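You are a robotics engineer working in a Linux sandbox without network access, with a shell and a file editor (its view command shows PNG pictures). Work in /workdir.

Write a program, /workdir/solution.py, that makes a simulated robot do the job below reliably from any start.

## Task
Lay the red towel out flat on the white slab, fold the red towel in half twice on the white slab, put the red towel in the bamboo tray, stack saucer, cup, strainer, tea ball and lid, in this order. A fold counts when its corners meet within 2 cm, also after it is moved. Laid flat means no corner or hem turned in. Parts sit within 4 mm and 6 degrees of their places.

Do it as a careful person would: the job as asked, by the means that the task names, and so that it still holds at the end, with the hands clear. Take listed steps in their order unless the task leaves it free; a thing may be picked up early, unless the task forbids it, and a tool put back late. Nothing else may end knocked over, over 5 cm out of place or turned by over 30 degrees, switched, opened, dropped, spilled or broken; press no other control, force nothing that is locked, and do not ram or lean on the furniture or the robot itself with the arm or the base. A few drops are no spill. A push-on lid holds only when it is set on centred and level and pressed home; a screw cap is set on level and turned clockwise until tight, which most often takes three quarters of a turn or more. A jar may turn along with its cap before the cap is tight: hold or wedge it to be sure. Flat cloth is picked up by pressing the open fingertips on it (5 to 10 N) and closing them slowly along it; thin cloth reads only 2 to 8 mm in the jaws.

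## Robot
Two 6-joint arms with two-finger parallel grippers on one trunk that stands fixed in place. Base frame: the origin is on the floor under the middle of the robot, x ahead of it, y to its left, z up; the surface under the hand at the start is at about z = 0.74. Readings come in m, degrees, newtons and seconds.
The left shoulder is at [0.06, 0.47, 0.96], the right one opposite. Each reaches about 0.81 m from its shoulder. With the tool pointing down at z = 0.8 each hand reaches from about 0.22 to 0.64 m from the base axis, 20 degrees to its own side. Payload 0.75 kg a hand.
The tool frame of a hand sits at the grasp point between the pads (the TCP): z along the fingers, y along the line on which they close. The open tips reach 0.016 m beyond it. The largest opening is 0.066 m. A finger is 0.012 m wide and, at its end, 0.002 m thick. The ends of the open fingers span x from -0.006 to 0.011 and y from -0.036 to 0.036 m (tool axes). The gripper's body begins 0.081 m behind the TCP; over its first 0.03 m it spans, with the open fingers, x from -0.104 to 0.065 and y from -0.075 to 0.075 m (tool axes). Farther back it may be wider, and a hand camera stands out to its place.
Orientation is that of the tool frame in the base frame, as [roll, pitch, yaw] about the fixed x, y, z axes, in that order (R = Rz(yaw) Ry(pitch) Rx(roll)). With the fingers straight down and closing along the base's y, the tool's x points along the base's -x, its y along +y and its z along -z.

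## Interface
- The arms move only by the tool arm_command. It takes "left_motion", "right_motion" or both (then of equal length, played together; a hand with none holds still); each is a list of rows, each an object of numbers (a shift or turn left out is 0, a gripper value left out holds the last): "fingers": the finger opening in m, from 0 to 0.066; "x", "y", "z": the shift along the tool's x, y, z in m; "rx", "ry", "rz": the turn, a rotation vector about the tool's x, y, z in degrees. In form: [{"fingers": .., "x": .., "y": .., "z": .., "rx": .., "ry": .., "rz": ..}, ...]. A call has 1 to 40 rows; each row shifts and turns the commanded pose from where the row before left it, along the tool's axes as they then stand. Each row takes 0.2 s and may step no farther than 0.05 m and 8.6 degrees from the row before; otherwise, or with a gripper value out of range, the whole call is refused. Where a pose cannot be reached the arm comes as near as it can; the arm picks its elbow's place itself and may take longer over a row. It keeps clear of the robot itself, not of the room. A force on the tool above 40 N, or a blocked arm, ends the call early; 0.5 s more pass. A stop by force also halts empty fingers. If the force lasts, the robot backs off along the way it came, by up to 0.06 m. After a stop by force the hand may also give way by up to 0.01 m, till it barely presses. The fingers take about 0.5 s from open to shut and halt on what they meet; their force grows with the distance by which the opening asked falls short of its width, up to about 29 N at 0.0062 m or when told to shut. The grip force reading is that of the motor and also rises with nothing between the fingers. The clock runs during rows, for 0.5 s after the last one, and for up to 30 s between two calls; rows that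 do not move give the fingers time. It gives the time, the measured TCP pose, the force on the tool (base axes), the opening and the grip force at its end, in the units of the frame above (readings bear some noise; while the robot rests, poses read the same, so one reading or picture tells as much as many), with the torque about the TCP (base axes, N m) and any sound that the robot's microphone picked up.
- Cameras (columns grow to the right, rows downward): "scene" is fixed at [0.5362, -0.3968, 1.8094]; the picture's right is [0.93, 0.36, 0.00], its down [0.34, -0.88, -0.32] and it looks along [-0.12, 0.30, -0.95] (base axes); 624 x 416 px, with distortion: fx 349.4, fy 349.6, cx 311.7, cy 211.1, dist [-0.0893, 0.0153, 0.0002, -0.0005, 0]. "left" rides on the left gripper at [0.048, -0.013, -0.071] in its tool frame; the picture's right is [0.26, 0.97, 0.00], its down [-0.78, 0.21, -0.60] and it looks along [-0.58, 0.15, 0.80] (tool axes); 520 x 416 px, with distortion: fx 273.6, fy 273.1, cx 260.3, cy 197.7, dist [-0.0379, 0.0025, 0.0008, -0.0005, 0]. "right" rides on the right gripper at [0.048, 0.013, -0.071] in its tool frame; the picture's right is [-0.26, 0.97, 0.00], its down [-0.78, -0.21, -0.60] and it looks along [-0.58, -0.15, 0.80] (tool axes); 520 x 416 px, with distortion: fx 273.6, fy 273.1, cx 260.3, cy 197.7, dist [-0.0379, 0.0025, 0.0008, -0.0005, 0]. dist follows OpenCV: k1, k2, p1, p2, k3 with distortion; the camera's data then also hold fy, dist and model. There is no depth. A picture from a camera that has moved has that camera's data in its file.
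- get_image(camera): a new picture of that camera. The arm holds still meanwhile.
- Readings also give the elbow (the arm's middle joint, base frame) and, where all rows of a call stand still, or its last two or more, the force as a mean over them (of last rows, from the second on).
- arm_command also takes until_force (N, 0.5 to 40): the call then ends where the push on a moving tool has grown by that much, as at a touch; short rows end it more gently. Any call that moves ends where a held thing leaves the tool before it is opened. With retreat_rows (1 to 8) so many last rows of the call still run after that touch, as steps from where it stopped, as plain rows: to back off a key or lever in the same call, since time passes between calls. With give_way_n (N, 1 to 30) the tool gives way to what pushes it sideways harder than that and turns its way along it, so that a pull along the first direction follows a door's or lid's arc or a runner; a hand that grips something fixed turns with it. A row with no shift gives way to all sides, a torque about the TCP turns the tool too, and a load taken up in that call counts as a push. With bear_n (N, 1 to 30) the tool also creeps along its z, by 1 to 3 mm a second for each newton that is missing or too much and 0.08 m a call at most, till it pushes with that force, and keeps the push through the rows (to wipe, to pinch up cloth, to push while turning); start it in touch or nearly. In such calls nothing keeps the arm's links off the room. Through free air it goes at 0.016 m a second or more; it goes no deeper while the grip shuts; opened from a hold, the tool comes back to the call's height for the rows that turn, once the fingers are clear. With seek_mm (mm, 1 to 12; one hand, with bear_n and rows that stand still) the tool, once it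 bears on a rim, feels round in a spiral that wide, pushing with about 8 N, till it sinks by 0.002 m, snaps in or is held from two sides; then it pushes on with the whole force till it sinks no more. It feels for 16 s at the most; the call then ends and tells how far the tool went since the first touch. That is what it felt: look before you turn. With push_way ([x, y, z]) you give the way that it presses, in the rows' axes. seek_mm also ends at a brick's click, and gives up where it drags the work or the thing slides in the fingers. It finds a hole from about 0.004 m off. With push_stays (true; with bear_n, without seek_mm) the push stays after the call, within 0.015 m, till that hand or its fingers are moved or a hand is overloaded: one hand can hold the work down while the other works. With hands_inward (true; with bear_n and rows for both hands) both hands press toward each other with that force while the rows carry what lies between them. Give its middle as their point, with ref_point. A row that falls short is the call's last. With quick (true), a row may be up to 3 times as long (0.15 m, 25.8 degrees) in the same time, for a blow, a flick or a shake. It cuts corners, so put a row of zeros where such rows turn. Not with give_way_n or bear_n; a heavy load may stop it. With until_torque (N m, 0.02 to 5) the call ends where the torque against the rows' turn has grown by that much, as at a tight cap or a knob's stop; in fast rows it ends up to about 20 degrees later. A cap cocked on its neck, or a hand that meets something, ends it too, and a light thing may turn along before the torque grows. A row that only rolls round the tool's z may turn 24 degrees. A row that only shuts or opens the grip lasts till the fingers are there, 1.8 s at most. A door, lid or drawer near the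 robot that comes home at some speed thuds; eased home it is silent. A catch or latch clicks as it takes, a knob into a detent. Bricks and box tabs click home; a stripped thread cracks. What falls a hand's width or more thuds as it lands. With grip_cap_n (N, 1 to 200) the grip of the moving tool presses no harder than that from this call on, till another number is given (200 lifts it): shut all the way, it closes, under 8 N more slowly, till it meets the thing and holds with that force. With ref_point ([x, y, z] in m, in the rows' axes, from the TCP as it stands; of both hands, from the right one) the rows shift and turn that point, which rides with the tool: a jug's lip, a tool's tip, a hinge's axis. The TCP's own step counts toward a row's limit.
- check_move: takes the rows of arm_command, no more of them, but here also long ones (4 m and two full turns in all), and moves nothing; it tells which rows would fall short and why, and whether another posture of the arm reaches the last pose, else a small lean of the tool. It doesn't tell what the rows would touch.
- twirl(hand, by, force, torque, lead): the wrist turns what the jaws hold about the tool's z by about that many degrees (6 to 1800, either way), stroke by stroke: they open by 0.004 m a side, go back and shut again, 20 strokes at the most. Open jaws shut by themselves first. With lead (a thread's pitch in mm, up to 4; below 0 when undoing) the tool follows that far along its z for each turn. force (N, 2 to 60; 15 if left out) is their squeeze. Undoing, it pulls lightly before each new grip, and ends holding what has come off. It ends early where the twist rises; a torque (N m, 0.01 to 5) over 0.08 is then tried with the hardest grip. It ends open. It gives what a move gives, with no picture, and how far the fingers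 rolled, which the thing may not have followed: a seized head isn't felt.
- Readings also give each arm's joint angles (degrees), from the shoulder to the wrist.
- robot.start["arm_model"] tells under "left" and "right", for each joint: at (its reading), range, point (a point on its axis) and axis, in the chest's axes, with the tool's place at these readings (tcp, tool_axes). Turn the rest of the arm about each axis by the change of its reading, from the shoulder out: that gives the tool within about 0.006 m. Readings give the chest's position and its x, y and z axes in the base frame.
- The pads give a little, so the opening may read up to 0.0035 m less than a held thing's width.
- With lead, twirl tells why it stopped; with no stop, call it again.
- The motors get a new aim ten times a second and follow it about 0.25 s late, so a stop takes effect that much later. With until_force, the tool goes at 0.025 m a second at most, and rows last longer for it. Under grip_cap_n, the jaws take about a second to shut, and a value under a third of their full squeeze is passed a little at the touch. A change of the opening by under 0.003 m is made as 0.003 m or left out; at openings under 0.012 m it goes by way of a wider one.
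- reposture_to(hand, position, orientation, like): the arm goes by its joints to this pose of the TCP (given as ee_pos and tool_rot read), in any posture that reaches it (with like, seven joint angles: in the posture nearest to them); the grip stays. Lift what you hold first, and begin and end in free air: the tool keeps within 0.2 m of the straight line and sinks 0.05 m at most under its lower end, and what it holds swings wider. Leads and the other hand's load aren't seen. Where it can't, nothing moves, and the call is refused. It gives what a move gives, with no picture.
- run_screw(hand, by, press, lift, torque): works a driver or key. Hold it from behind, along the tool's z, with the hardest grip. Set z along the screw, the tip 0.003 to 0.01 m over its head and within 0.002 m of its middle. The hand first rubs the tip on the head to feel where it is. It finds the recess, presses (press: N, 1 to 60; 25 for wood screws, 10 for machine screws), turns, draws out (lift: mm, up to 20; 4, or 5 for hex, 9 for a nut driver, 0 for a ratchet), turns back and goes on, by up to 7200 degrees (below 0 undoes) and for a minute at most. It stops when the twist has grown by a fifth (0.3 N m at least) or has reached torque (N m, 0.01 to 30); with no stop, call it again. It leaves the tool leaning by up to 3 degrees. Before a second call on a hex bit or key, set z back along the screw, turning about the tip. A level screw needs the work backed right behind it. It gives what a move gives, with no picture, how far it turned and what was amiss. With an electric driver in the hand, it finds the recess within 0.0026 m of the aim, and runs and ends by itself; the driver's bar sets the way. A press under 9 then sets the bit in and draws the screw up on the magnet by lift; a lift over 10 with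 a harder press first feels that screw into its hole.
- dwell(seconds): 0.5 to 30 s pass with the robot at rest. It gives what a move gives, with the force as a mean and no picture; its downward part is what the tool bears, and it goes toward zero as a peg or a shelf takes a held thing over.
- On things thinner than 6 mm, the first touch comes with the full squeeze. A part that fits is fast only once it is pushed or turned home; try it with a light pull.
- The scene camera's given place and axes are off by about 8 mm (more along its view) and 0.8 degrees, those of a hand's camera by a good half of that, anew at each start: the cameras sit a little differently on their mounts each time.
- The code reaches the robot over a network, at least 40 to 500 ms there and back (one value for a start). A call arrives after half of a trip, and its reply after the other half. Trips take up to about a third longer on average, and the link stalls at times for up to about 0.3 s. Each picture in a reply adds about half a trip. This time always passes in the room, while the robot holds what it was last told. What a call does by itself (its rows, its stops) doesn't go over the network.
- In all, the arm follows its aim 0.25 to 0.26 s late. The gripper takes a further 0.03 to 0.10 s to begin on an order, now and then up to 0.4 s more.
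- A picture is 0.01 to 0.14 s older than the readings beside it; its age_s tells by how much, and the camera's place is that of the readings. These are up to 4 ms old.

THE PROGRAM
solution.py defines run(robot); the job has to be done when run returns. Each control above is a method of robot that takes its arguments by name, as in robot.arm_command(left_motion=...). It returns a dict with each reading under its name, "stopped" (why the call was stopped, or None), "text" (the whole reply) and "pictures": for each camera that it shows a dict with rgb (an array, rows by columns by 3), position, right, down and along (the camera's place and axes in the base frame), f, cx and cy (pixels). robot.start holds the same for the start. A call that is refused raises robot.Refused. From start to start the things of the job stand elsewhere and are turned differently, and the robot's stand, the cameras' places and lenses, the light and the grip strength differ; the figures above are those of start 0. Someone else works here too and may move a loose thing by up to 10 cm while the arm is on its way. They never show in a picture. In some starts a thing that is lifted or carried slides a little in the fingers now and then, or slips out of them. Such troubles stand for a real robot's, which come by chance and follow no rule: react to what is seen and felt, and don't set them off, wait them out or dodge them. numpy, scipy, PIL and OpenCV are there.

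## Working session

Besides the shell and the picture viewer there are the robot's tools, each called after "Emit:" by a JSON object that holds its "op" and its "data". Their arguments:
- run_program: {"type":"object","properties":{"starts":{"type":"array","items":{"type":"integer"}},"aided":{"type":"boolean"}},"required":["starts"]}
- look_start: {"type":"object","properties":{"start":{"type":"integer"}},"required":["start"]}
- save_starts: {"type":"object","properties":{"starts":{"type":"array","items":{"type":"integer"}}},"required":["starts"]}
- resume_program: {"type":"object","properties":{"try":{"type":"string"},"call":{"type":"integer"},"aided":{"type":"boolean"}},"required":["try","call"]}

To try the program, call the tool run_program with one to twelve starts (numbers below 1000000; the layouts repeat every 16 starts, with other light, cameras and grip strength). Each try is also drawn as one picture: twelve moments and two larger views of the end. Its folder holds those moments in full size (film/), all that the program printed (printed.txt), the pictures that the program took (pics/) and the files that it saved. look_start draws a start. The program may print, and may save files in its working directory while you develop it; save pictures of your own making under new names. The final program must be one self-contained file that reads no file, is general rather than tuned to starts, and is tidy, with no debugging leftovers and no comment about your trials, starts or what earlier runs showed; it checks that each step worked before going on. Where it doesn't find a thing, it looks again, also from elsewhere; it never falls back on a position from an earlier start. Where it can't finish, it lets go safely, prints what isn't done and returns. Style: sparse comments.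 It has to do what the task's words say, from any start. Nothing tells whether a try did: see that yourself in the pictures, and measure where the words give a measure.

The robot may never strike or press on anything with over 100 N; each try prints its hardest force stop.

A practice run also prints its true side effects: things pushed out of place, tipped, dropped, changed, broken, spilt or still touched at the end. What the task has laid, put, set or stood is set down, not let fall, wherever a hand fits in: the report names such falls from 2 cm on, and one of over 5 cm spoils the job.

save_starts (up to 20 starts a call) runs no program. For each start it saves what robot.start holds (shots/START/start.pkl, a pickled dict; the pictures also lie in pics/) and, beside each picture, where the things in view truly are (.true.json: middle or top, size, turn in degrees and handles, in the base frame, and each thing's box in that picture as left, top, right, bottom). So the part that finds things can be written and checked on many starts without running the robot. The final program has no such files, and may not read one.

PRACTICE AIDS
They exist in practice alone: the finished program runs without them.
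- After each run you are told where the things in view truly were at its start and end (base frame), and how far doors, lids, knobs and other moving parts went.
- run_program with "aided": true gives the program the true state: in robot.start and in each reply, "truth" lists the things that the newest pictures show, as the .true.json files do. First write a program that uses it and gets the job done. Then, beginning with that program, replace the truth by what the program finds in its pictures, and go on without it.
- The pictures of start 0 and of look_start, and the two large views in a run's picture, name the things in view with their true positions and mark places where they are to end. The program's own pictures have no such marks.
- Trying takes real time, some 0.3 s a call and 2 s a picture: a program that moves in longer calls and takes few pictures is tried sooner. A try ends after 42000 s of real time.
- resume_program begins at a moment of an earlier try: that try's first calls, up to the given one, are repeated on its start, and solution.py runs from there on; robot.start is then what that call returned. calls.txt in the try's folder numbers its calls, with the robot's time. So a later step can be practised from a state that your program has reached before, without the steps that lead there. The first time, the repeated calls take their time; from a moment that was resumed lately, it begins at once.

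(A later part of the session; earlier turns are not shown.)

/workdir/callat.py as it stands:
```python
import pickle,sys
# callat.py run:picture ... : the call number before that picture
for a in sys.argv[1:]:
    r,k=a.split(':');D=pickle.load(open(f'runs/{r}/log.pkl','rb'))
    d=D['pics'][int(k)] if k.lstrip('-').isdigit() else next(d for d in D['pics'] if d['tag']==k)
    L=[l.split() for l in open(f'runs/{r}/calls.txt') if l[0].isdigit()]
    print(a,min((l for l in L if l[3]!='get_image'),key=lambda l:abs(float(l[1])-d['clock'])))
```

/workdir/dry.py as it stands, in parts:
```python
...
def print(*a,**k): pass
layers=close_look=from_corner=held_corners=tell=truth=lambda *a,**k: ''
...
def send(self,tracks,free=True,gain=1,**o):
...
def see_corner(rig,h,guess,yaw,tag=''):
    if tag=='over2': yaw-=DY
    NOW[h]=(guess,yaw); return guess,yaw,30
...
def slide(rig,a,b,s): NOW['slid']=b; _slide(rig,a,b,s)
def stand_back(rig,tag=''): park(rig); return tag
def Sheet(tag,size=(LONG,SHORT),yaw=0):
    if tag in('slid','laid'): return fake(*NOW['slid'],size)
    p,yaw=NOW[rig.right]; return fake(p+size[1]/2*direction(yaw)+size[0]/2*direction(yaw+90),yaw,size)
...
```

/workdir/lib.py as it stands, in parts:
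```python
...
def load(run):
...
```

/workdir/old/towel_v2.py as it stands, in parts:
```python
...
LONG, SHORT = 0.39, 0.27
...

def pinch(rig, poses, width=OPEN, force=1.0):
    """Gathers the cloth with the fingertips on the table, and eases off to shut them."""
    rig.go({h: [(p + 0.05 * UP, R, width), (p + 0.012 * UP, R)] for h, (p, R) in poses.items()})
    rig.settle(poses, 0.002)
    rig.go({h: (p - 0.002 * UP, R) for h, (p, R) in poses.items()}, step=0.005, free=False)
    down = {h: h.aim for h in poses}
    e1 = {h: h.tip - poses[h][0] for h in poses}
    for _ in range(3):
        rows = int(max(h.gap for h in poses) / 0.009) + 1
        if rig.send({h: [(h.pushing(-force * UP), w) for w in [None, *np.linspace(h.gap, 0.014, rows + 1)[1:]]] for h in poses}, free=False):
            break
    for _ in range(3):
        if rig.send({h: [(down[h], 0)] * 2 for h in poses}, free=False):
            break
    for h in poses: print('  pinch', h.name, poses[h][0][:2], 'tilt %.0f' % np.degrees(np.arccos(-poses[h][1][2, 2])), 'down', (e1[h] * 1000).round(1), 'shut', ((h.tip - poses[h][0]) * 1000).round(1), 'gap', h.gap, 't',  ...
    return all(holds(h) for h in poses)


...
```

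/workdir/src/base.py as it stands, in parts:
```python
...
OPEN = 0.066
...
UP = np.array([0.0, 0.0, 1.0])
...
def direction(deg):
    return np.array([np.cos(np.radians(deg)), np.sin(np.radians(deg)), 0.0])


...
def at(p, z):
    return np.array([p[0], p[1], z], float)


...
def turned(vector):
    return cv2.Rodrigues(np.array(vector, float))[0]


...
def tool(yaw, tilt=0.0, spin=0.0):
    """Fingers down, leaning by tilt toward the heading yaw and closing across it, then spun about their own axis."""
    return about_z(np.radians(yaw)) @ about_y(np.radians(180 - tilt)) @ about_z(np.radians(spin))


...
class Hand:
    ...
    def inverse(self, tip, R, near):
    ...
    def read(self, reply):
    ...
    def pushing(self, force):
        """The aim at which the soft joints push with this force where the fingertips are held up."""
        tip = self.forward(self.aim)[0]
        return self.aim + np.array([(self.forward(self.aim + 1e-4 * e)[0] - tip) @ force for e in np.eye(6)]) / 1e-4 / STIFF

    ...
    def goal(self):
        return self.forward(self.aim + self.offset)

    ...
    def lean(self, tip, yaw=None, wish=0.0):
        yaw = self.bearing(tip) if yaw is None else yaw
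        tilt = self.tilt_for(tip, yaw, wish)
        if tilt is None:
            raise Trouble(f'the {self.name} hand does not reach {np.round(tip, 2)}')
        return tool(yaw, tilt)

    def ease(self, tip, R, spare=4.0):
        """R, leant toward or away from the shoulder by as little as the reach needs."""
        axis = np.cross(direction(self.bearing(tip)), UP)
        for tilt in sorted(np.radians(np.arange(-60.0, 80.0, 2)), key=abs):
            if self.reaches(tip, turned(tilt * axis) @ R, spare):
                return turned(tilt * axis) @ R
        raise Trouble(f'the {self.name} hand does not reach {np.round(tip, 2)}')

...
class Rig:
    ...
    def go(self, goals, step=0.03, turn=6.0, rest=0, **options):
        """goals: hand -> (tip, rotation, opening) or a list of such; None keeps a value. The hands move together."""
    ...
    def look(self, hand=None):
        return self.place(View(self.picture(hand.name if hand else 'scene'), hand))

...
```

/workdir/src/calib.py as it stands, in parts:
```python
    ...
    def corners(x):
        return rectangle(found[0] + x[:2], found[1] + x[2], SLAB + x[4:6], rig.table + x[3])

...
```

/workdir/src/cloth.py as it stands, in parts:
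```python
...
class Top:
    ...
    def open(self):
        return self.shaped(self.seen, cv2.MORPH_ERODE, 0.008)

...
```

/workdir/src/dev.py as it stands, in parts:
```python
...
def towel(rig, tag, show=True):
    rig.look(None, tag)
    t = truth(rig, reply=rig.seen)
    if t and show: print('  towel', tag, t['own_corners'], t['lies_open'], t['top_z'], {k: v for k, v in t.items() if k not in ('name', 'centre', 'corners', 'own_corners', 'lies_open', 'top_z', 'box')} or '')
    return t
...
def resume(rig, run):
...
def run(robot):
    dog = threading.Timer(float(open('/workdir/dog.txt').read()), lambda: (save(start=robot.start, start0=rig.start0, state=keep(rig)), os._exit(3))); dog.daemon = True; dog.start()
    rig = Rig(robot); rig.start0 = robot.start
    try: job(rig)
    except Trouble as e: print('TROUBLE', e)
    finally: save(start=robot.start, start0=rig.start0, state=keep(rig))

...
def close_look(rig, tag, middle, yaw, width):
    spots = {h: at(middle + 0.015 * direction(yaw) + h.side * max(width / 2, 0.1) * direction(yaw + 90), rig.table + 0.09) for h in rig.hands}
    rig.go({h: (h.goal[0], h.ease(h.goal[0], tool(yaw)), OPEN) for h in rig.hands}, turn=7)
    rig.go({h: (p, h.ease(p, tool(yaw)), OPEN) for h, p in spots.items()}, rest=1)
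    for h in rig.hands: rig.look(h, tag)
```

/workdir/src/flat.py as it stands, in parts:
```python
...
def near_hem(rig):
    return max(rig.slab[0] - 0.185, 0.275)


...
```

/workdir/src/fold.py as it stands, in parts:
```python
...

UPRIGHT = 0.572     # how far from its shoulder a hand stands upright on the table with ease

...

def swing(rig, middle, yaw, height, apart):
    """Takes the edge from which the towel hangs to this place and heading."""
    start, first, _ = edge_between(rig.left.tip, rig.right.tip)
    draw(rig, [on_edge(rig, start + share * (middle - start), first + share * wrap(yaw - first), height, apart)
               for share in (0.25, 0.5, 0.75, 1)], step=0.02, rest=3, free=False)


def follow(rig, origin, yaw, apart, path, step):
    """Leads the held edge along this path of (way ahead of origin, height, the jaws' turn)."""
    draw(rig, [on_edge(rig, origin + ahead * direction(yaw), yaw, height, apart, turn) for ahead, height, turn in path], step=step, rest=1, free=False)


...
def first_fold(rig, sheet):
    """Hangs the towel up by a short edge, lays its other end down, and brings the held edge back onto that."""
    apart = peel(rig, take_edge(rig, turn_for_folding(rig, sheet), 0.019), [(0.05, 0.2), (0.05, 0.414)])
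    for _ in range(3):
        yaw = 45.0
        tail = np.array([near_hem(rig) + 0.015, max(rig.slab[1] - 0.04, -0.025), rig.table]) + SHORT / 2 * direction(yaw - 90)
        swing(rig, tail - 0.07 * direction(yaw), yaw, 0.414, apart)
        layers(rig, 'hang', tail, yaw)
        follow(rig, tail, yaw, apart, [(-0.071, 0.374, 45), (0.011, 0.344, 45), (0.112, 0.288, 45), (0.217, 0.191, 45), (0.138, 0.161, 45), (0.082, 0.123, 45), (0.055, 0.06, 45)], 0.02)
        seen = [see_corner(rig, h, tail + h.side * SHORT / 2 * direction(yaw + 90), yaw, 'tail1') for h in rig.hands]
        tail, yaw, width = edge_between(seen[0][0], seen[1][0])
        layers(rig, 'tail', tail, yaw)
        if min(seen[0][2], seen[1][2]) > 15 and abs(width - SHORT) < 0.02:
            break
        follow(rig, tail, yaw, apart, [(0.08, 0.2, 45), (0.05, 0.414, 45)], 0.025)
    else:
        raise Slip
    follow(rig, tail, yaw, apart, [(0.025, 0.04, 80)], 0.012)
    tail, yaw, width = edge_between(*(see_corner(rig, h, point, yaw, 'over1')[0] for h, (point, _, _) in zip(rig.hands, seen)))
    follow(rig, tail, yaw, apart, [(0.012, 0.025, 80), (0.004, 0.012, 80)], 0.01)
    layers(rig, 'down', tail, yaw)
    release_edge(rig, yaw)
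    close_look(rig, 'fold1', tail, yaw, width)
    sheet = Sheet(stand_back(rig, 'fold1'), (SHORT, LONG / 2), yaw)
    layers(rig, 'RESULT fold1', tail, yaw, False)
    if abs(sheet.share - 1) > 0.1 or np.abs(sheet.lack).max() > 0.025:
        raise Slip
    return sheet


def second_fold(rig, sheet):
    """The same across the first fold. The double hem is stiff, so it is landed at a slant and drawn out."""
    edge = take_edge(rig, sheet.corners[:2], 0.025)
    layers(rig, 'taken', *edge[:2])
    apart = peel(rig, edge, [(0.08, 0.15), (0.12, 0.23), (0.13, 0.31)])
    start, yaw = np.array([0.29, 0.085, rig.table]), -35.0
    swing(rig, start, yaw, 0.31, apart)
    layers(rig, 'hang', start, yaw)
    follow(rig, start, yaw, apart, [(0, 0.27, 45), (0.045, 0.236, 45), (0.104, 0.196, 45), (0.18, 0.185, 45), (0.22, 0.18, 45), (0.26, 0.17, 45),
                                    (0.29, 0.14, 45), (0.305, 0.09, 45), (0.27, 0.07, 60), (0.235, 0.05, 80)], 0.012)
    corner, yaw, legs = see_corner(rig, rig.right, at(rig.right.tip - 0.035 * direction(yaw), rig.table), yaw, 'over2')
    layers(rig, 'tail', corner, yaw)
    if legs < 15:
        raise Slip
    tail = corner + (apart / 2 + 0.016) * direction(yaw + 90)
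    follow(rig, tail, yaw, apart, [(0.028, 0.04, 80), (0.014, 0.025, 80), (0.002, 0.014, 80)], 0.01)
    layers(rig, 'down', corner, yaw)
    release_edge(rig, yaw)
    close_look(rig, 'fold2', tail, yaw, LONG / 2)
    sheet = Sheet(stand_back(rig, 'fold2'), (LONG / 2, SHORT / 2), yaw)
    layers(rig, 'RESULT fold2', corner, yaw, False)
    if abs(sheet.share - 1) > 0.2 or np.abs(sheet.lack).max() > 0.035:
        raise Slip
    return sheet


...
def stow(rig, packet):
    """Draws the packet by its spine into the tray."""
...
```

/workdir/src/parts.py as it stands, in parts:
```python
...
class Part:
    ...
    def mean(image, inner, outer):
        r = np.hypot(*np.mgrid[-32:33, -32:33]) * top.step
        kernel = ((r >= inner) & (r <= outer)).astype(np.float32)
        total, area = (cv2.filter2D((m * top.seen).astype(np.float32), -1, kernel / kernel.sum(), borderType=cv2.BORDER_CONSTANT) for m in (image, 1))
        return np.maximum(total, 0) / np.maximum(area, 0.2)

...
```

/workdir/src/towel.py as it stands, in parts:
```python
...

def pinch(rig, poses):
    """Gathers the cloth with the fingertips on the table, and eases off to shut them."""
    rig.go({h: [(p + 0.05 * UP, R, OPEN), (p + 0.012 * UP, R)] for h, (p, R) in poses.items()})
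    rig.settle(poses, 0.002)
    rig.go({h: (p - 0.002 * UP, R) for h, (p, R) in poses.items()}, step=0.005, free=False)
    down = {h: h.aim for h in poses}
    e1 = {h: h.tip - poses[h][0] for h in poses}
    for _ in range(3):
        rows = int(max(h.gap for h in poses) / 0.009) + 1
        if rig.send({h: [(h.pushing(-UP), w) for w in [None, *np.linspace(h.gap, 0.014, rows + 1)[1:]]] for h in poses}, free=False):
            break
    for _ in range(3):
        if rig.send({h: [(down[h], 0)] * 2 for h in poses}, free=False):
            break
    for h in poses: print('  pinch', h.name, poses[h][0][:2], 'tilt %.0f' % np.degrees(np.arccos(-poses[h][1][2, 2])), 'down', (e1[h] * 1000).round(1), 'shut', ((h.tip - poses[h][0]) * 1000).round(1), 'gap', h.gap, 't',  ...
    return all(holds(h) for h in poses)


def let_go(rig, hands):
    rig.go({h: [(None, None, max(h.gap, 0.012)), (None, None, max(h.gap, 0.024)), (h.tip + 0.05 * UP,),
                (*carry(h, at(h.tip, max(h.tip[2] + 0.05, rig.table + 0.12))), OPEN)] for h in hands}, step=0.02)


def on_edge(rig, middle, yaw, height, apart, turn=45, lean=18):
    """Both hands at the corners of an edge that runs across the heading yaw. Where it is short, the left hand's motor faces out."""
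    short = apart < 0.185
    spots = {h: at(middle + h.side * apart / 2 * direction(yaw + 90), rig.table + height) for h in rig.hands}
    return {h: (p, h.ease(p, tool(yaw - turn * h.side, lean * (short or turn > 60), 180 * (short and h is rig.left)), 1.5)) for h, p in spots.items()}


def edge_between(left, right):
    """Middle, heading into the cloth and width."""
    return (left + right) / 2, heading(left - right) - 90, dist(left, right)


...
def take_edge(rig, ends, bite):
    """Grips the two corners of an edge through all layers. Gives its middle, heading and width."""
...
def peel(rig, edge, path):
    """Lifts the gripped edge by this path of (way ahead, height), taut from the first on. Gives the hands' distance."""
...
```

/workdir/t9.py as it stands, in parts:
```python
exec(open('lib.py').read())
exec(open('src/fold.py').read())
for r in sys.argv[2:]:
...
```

View /workdir/v/m.png

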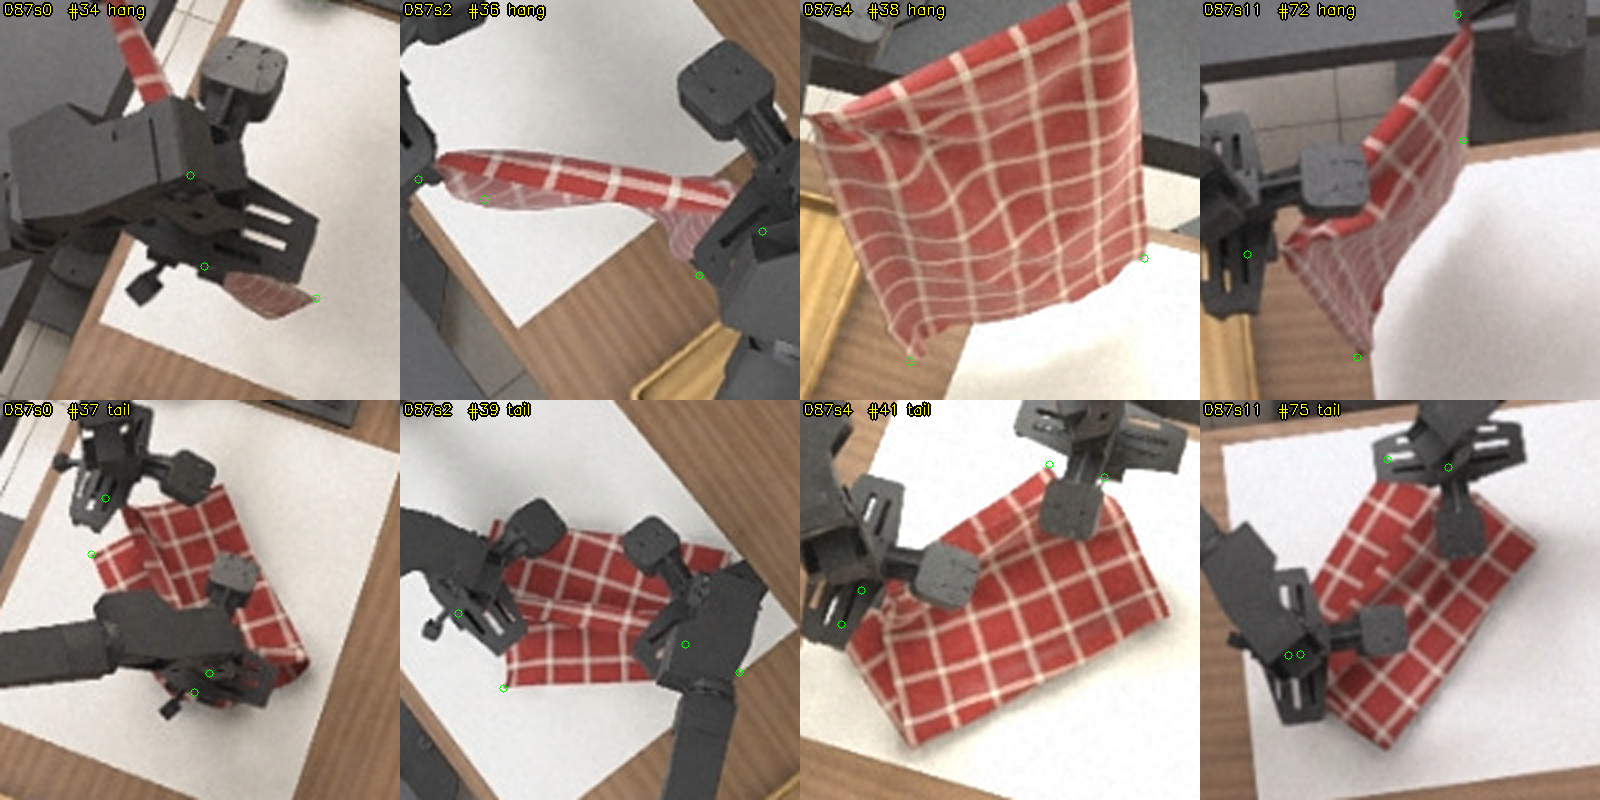

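```bash
cd /workdir && sed -n 48,65p old/towel_v2.py
python3 - <<'E'
t=open('src/towel.py').read()
t=t.replace('def pinch(rig, poses):','def pinch(rig, poses, width=OPEN, force=1.0):').replace("(p + 0.05 * UP, R, OPEN), (p + 0.012","(p + 0.05 * UP, R, width), (p + 0.012").replace("h.pushing(-UP), w","h.pushing(-force * UP), w")
t=t.replace('''def let_go(''','''def press_apart(rig, ways, force, lift=0.0):
    """Opens fingers that stand on the cloth: one tip holds it while the other sweeps toward that heading, higher by lift."""
    tracks = {h: [] for h in ways}
    for h, way in ways.items():
        (p, R), first = h.goal, h.gap
        for gap in [first, *np.linspace(first, OPEN, 9), OPEN]:
            pose = p + (gap - first) / 2 * direction(way), turned(lift / max(gap, 0.01) * direction(way - 90)) @ R
            h.aim = h.inverse(*pose, h.aim + h.offset) - h.offset
            tracks[h].append((h.pushing(-force * UP), gap if gap > first else None))
    for _ in range(3):
        if rig.send(tracks, free=False):
            break
        done = 1 + int(8 * min(h.gap for h in ways) / OPEN)
        tracks = {h: track[done - 11:] for h, track in tracks.items()}
    for h in ways: print('   opened', h.name, ((h.tip - h.goal[0]) * 1000).round(1), h.gap)
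    rig.go({h: (h.tip + 0.06 * UP,) for h in ways}, step=0.02)


def let_go(''')
open('src/towel.py','w').write(t)

f=open('src/fold.py').read()
i=f.index('UPRIGHT = '); j=f.index('def swing(')
f=f[:i]+'''HEM = (0.012, 0.042)      # where a hem is pleated for a grip: from the edge, and along it from the corner


def draw_aside(rig, sheet):
    """Draws the flat towel to where both hands reach its left edge. Gives that edge's ends."""
    shift = sheet.corners[:2, 1].mean() - 0.09
    if shift > 0.012:
        centre = sheet.corners.mean(0)
        slide(rig, (centre, sheet.yaw), (centre - [0, shift, 0], sheet.yaw), {rig.right: (0, -0.15)})
        sheet = Sheet(stand_back(rig, 'slid'))
    return sheet.corners[:2]


def on_hem(rig, middle, yaw, height, apart, turn=0):
    spots = {h: at(middle + h.side * apart / 2 * direction(yaw + 90), rig.table + height) for h in rig.hands}
    return {h: (p, h.lean(p, yaw) if height < 0.07 else h.ease(p, tool(yaw))) for h, p in spots.items()}


def take_hem(rig, ends):
    """Grips the edge between these corners by two small pleats. Gives its middle and heading, and the hands' distance."""
    for force in (4, 6, 8):
        middle, yaw, width = edge_between(*ends)
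        rig.go({h: (*pose, OPEN) for h, pose in on_hem(rig, middle + 0.01 * direction(yaw), yaw, 0.09, width).items()}, rest=1)
        ends = [see_corner(rig, h, end, yaw)[0] for h, end in zip(rig.hands, ends)]
        middle, yaw, width = edge_between(*ends)
        if abs(width - SHORT) > 0.03:
            break
        if pinch(rig, on_hem(rig, middle + HEM[0] * direction(yaw), yaw, 0.0, width - 2 * HEM[1]), 0.06, force):
            return middle, yaw, width - 2 * HEM[1]
        press_apart(rig, {h: yaw + 90 * h.side for h in rig.hands}, 3)
    raise Slip


'''+f[j:]
f=f.replace('''def swing(rig, middle, yaw, height, apart):''','''def swing(rig, hold, middle, yaw, height, apart):''').replace("[on_edge(rig, start + share","[hold(rig, start + share")
f=f.replace('''def follow(rig, origin,''','''def follow(rig, hold, origin,''').replace("[on_edge(rig, origin + ahead * direction(yaw), yaw, height, apart, turn) for ahead, height, turn in path]","[hold(rig, origin + ahead * direction(yaw), yaw, height, apart, *turn) for ahead, height, *turn in path]")
i=f.index('    apart = peel(rig, take_edge(rig, turn_for'); j=f.index("    close_look(rig, 'fold1'")
f=f[:i]+'''    middle, yaw, apart = take_hem(rig, draw_aside(rig, sheet))
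    layers(rig, 'taken', middle, yaw)
    follow(rig, on_hem, middle, yaw, apart, [(0.02, 0.08), (0.05, 0.2), (0.08, 0.42)], 0.02)
    layers(rig, 'lifted', middle, yaw)
    for _ in range(3):
        yaw = 38.0
        tail = np.array([near_hem(rig) + 0.05, max(rig.slab[1] - 0.06, -0.01), rig.table]) + SHORT / 2 * direction(yaw - 90)
        swing(rig, on_hem, tail - 0.11 * direction(yaw), yaw, 0.42, apart)
        layers(rig, 'hang', tail, yaw)
        for leg in [[(-0.11, 0.385), (-0.07, 0.36)], [(-0.02, 0.34)], [(0.04, 0.315)], [(0.13, 0.27)], [(0.22, 0.19)]]:
            follow(rig, on_hem, tail, yaw, apart, leg, 0.016)
            layers(rig, 'land', tail, yaw)
        follow(rig, on_hem, tail, yaw, apart, [(0.2, 0.15), (0.11, 0.11), (0.055, 0.07)], 0.016)
        seen = [see_corner(rig, h, tail + h.side * SHORT / 2 * direction(yaw + 90), yaw, 'tail1') for h in rig.hands]
        tail, yaw, width = edge_between(seen[0][0], seen[1][0])
        layers(rig, 'tail', tail, yaw)
        follow(rig, on_hem, tail, yaw, apart, [(0.03, 0.045)], 0.012)
        seen = [see_corner(rig, h, point, yaw, 'over1') for h, (point, _, _) in zip(rig.hands, seen)]
        tail, yaw, width = edge_between(seen[0][0], seen[1][0])
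        if min(seen[0][2], seen[1][2]) > 20 and abs(width - SHORT) < 0.015:
            break
        follow(rig, on_hem, tail, yaw, apart, [(0.08, 0.2), (0.05, 0.42)], 0.025)
    else:
        raise Slip
    follow(rig, on_hem, tail, yaw, apart, [(HEM[0] + 0.005, 0.02), (HEM[0], 0.01), (HEM[0], 0.002)], 0.008)
    layers(rig, 'down', tail, yaw)
    for h in rig.hands: rig.look(h, 'down1')
    press_apart(rig, {h: yaw + 90 * h.side for h in rig.hands}, 3)
'''+f[j:]
f=f.replace("swing(rig, start,","swing(rig, on_edge, start,").replace("follow(rig, start,","follow(rig, on_edge, start,").replace("follow(rig, tail, yaw, apart, [(0.028","follow(rig, on_edge, tail, yaw, apart, [(0.028")
open('src/fold.py','w').write(f)
E
python3 dry.py 2>/dev/null | grep -v sweep; cat > src/e46.py <<'E'

def job(rig):
    resume(rig, '087')
    sheet = Sheet(stand_back(rig, 'laid'))
    try: stow(rig, second_fold(rig, first_fold(rig, sheet)))
    except Slip:
        import traceback; print('RESULT slip', [l.split(', ', 1)[1] for l in traceback.format_exc().split('\n') if 'File' in l][1:])
E
python3 - <<'E'
import pickle
for s in (0,2,4,7,8,10,11):
    D=pickle.load(open(f'/workdir/runs/087_start{s}/log.pkl','rb')); k=next(i for i,d in enumerate(D['pics']) if d['tag']=='slid')-1
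    import subprocess; print(subprocess.run(['python3','callat.py',f'087_start{s}:{k}'],capture_output=True,text=True,cwd='/workdir').stdout.strip())
E
```

```text
def pinch(rig, poses, width=OPEN, force=1.0):
    """Gathers the cloth with the fingertips on the table, and eases off to shut them."""
    rig.go({h: [(p + 0.05 * UP, R, width), (p + 0.012 * UP, R)] for h, (p, R) in poses.items()})
    rig.settle(poses, 0.002)
    rig.go({h: (p - 0.002 * UP, R) for h, (p, R) in poses.items()}, step=0.005, free=False)
    down = {h: h.aim for h in poses}
    e1 = {h: h.tip - poses[h][0] for h in poses}
    for _ in range(3):
        rows = int(max(h.gap for h in poses) / 0.009) + 1
        if rig.send({h: [(h.pushing(-force * UP), w) for w in [None, *np.linspace(h.gap, 0.014, rows + 1)[1:]]] for h in poses}, free=False):
            break
    for _ in range(3):
        if rig.send({h: [(down[h], 0)] * 2 for h in poses}, free=False):
            break
    for h in poses: print('  pinch', h.name, poses[h][0][:2], 'tilt %.0f' % np.degrees(np.arccos(-poses[h][1][2, 2])), 'down', (e1[h] * 1000).round(1), 'shut', ((h.tip - poses[h][0]) * 1000).round(1), 'gap', h.gap, 't', rig.last['clock'])
    return all(holds(h) for h in poses)


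== 0.448 -0.02 0.24
Traceback (most recent call last):
  File "/workdir/dry.py", line 48, in <module>
    stow(rig,second_fold(rig,first_fold(rig,s)))
                             ~~~~~~~~~~^^^^^^^
  File "<string>", line 1261, in first_fold
  File "<string>", line 1227, in follow
  File "<string>", line 1200, in on_hem
  File "<string>", line 170, in lean
Trouble: the left hand does not reach [ 0.36 -0.04  0.74]

== 0.448 0.03 0.145
Traceback (most recent call last):
  File "/workdir/dry.py", line 48, in <module>
    stow(rig,second_fold(rig,first_fold(rig,s)))
                             ~~~~~~~~~~^^^^^^^
  File "<string>", line 1261, in first_fold
  File "<string>", line 1227, in follow
  File "<string>", line 1200, in on_hem
  File "<string>", line 170, in lean
Trouble: the left hand does not reach [ 0.36 -0.04  0.74]

== 0.448 0.08 0.2
  stow:1329/take_spine:1318                  apart 554 joint 0.3 stand 187 low 54 tilt 22
== 0.498 -0.07 0.23
Traceback (most recent call last):
  File "/workdir/dry.py", line 48, in <module>
    stow(rig,second_fold(rig,first_fold(rig,s)))
                             ~~~~~~~~~~^^^^^^^
  File "<string>", line 1253, in first_fold
  File "<string>", line 1227, in follow
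  File "<string>", line 1200, in on_hem
  File "<string>", line 170, in lean
Trouble: the left hand does not reach [ 0.41 -0.02  0.78]

  first_fold:1239                            apart 16 joint 4.5 stand 94 low 69 tilt 52
  first_fold:1244/swing:1221                 apart 34 joint 4.3 stand 303 low 424 tilt 51
== 0.498 0.03 0.24
Traceback (most recent call last):
  File "/workdir/dry.py", line 48, in <module>
    stow(rig,second_fold(rig,first_fold(rig,s)))
                             ~~~~~~~~~~^^^^^^^
  File "<string>", line 1253, in first_fold
  File "<string>", line 1227, in follow
  File "<string>", line 1200, in on_hem
  File "<string>", line 170, in lean
Trouble: the left hand does not reach [ 0.41 -0.02  0.78]

  first_fold:1239                            apart 16 joint 4.5 stand 94 low 69 tilt 52
  first_fold:1244/swing:1221                 apart 34 joint 4.3 stand 303 low 424 tilt 51
087_start0:30 ['98', '174.3', 's', 'arm_command']
087_start2:32 ['111', '205.2', 's', 'arm_command']
087_start4:34 ['129', '257.0', 's', 'arm_command']
087_start7:41 ['163', '359.9', 's', 'arm_command']
087_start8:31 ['99', '193.8', 's', 'arm_command']
087_start10:39 ['148', '293.7', 's', 'arm_command']
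087_start11:68 ['287', '580.1', 's', 'arm_command']
```

```bash
cd /workdir && wc -l src/*.py && cat src/fold.py
```

```text
   287 src/base.py
   120 src/calib.py
   118 src/cam.py
   167 src/cloth.py
   131 src/dev.py
    28 src/e1.py
    28 src/e10.py
    29 src/e11.py
    33 src/e12.py
    15 src/e13.py
    29 src/e14.py
    27 src/e15.py
    30 src/e16.py
    32 src/e17.py
    23 src/e18.py
    20 src/e19.py
    53 src/e2.py
    17 src/e20.py
    15 src/e21.py
    38 src/e22.py
    29 src/e23.py
    23 src/e24.py
    11 src/e25.py
    31 src/e26.py
    21 src/e27.py
    13 src/e28.py
    16 src/e29.py
    17 src/e3.py
    23 src/e30.py
    23 src/e31.py
    16 src/e32.py
    36 src/e33.py
    14 src/e34.py
     4 src/e35.py
    26 src/e36.py
    18 src/e4.py
     7 src/e40.py
    10 src/e41.py
    24 src/e42.py
    17 src/e43.py
    37 src/e44.py
    15 src/e45.py
     7 src/e46.py
    44 src/e5.py
    53 src/e6.py
    22 src/e7.py
    35 src/e8.py
     8 src/e9.py
   247 src/flat.py
   161 src/fold.py
   173 src/fold_old.py
   181 src/parts.py
   304 src/tea.py
   311 src/tea_roll.py
   173 src/towel.py
    68 src/tray.py
    73 src/x.py
  3531 total


# ---------------------------------------------------------------- folding

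HEM = (0.012, 0.042)      # where a hem is pleated for a grip: from the edge, and along it from the corner


def draw_aside(rig, sheet):
    """Draws the flat towel to where both hands reach its left edge. Gives that edge's ends."""
    shift = sheet.corners[:2, 1].mean() - 0.09
    if shift > 0.012:
        centre = sheet.corners.mean(0)
        slide(rig, (centre, sheet.yaw), (centre - [0, shift, 0], sheet.yaw), {rig.right: (0, -0.15)})
        sheet = Sheet(stand_back(rig, 'slid'))
    return sheet.corners[:2]


def on_hem(rig, middle, yaw, height, apart, turn=0):
    spots = {h: at(middle + h.side * apart / 2 * direction(yaw + 90), rig.table + height) for h in rig.hands}
    return {h: (p, h.lean(p, yaw) if height < 0.07 else h.ease(p, tool(yaw))) for h, p in spots.items()}


def take_hem(rig, ends):
    """Grips the edge between these corners by two small pleats. Gives its middle and heading, and the hands' distance."""
    for force in (4, 6, 8):
        middle, yaw, width = edge_between(*ends)
        rig.go({h: (*pose, OPEN) for h, pose in on_hem(rig, middle + 0.01 * direction(yaw), yaw, 0.09, width).items()}, rest=1)
        ends = [see_corner(rig, h, end, yaw)[0] for h, end in zip(rig.hands, ends)]
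        middle, yaw, width = edge_between(*ends)
        if abs(width - SHORT) > 0.03:
            break
        if pinch(rig, on_hem(rig, middle + HEM[0] * direction(yaw), yaw, 0.0, width - 2 * HEM[1]), 0.06, force):
            return middle, yaw, width - 2 * HEM[1]
        press_apart(rig, {h: yaw + 90 * h.side for h in rig.hands}, 3)
    raise Slip


def swing(rig, hold, middle, yaw, height, apart):
    """Takes the edge from which the towel hangs to this place and heading."""
    start, first, _ = edge_between(rig.left.tip, rig.right.tip)
    draw(rig, [hold(rig, start + share * (middle - start), first + share * wrap(yaw - first), height, apart)
               for share in (0.25, 0.5, 0.75, 1)], step=0.02, rest=3, free=False)


def follow(rig, hold, origin, yaw, apart, path, step):
    """Leads the held edge along this path of (way ahead of origin, height, the jaws' turn)."""
    draw(rig, [hold(rig, origin + ahead * direction(yaw), yaw, height, apart, *turn) for ahead, height, *turn in path], step=step, rest=1, free=False)


def release_edge(rig, yaw):
    rig.go({h: [(None, None, 0.012), (None, None, 0.024), (h.goal[0] + 0.06 * UP,),
                (h.goal[0] + 0.11 * UP + 0.06 * h.side * direction(yaw + 90),)] for h in rig.hands}, step=0.015, free=False)


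def first_fold(rig, sheet):
    """Hangs the towel up by a short edge, lays its other end down, and brings the held edge back onto that."""
    middle, yaw, apart = take_hem(rig, draw_aside(rig, sheet))
    layers(rig, 'taken', middle, yaw)
    follow(rig, on_hem, middle, yaw, apart, [(0.02, 0.08), (0.05, 0.2), (0.08, 0.42)], 0.02)
    layers(rig, 'lifted', middle, yaw)
    for _ in range(3):
        yaw = 38.0
        tail = np.array([near_hem(rig) + 0.05, max(rig.slab[1] - 0.06, -0.01), rig.table]) + SHORT / 2 * direction(yaw - 90)
        swing(rig, on_hem, tail - 0.11 * direction(yaw), yaw, 0.42, apart)
        layers(rig, 'hang', tail, yaw)
        for leg in [[(-0.11, 0.385), (-0.07, 0.36)], [(-0.02, 0.34)], [(0.04, 0.315)], [(0.13, 0.27)], [(0.22, 0.19)]]:
            follow(rig, on_hem, tail, yaw, apart, leg, 0.016)
            layers(rig, 'land', tail, yaw)
        follow(rig, on_hem, tail, yaw, apart, [(0.2, 0.15), (0.11, 0.11), (0.055, 0.07)], 0.016)
        seen = [see_corner(rig, h, tail + h.side * SHORT / 2 * direction(yaw + 90), yaw, 'tail1') for h in rig.hands]
        tail, yaw, width = edge_between(seen[0][0], seen[1][0])
        layers(rig, 'tail', tail, yaw)
        follow(rig, on_hem, tail, yaw, apart, [(0.03, 0.045)], 0.012)
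        seen = [see_corner(rig, h, point, yaw, 'over1') for h, (point, _, _) in zip(rig.hands, seen)]
        tail, yaw, width = edge_between(seen[0][0], seen[1][0])
        if min(seen[0][2], seen[1][2]) > 20 and abs(width - SHORT) < 0.015:
            break
        follow(rig, on_hem, tail, yaw, apart, [(0.08, 0.2), (0.05, 0.42)], 0.025)
    else:
        raise Slip
    follow(rig, on_hem, tail, yaw, apart, [(HEM[0] + 0.005, 0.02), (HEM[0], 0.01), (HEM[0], 0.002)], 0.008)
    layers(rig, 'down', tail, yaw)
    for h in rig.hands: rig.look(h, 'down1')
    press_apart(rig, {h: yaw + 90 * h.side for h in rig.hands}, 3)
    close_look(rig, 'fold1', tail, yaw, width)
    sheet = Sheet(stand_back(rig, 'fold1'), (SHORT, LONG / 2), yaw)
    layers(rig, 'RESULT fold1', tail, yaw, False)
    if abs(sheet.share - 1) > 0.1 or np.abs(sheet.lack).max() > 0.025:
        raise Slip
    return sheet


def second_fold(rig, sheet):
    """The same across the first fold. The double hem is stiff, so it is landed at a slant and drawn out."""
    edge = take_edge(rig, sheet.corners[:2], 0.025)
    layers(rig, 'taken', *edge[:2])
    apart = peel(rig, edge, [(0.08, 0.15), (0.12, 0.23), (0.13, 0.31)])
    start, yaw = np.array([0.29, 0.085, rig.table]), -35.0
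    swing(rig, on_edge, start, yaw, 0.31, apart)
    layers(rig, 'hang', start, yaw)
    follow(rig, on_edge, start, yaw, apart, [(0, 0.27, 45), (0.045, 0.236, 45), (0.104, 0.196, 45), (0.18, 0.185, 45), (0.22, 0.18, 45), (0.26, 0.17, 45),
                                    (0.29, 0.14, 45), (0.305, 0.09, 45), (0.27, 0.07, 60), (0.235, 0.05, 80)], 0.012)
    corner, yaw, legs = see_corner(rig, rig.right, at(rig.right.tip - 0.035 * direction(yaw), rig.table), yaw, 'over2')
    layers(rig, 'tail', corner, yaw)
    if legs < 15:
        raise Slip
    tail = corner + (apart / 2 + 0.016) * direction(yaw + 90)
    follow(rig, on_edge, tail, yaw, apart, [(0.028, 0.04, 80), (0.014, 0.025, 80), (0.002, 0.014, 80)], 0.01)
    layers(rig, 'down', corner, yaw)
    release_edge(rig, yaw)
    close_look(rig, 'fold2', tail, yaw, LONG / 2)
    sheet = Sheet(stand_back(rig, 'fold2'), (LONG / 2, SHORT / 2), yaw)
    layers(rig, 'RESULT fold2', corner, yaw, False)
    if abs(sheet.share - 1) > 0.2 or np.abs(sheet.lack).max() > 0.035:
        raise Slip
    return sheet


def take_spine(rig, packet):
    """Grips the middle of the second fold: one fingertip stays on the packet and the other comes in low. Gives the place."""
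    h, way = rig.right, direction(packet.yaw)
    middle = at(packet.corners[[0, 3]].mean(0), rig.table)
    rig.go({h: (middle + 0.1 * UP, h.ease(middle + 0.1 * UP, tool(packet.yaw + 90)), OPEN)}, rest=1)
    rim = Top(rig.look(h, 'spine'), middle + 0.008 * UP, 0.13, 0.0008).rim - middle
    out = (rim @ way)[(np.abs(rim @ way) < 0.03) & (np.abs(rim @ direction(packet.yaw + 90)) < 0.04)]
    if len(out) < 20:
        raise Slip
    inner = middle + (np.median(out) - 0.042) * way
    R = h.ease(inner + 0.026 * way, tool(packet.yaw + 90), 6)

    def pose(gap, height=0.0):
        return inner + gap / 2 * way + height * UP, turned(min(0.007 / gap, 0.35) * direction(packet.yaw + 90)) @ R, gap

    rig.go({h: [pose(0.052, 0.06), pose(0.052, 0.025)]})
    rig.settle([h], 0.002)
    rig.go({h: pose(0.052)}, step=0.006, free=False)
    for _ in range(3):
        if rig.go({h: [pose(gap) for gap in np.linspace(max(h.gap, 0.014), 0.014, 7)[1:]] + [(pose(0.008, 0.002)[0], None, 0)] * 2}, free=False):
            break
    print('  spine gap', h.gap)
    if not holds(h):
        raise Slip
    return inner


def stow(rig, packet):
    """Draws the packet by its spine into the tray."""
    h, (centre, yaw) = rig.right, find_tray(rig)
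    start, way, back = take_spine(rig, packet), direction(packet.yaw), direction(yaw + 90)
    end = centre - 0.05 * back
    guides = np.array([start + 0.015 * way, start + 0.06 * way, end + 0.28 * back, end + 0.15 * back])
    draw(rig, [{h: (guides[0] + 0.035 * UP,)}], step=0.008, free=False)
    path = [(np.array([(1 - u) ** 3, 3 * u * (1 - u) ** 2, 3 * u * u * (1 - u), u ** 3]) @ guides + 0.036 * UP, (1 - u) * (packet.yaw + 90) + u * yaw)
            for u in np.linspace(0, 1, 7)[1:]]
    draw(rig, [{h: (p, h.ease(p, tool(turn)))} for p, turn in path], step=0.015, free=False)
    layers(rig, 'dragged', centre, yaw - 90)
    draw(rig, [{h: (end + behind * back + height * UP,)} for behind, height in ((0.08, 0.036), (0.03, 0.03), (0, 0.02), (0, 0.012))], step=0.01, free=False)
    let_go(rig, [h])
    hover(rig, {h: centre + [-0.09, 0.06, 0]})
    Sheet(stand_back(rig, 'stowed'), (LONG / 2, SHORT / 2), yaw - 90)
    layers(rig, 'RESULT stowed', centre, yaw - 90, False)
```

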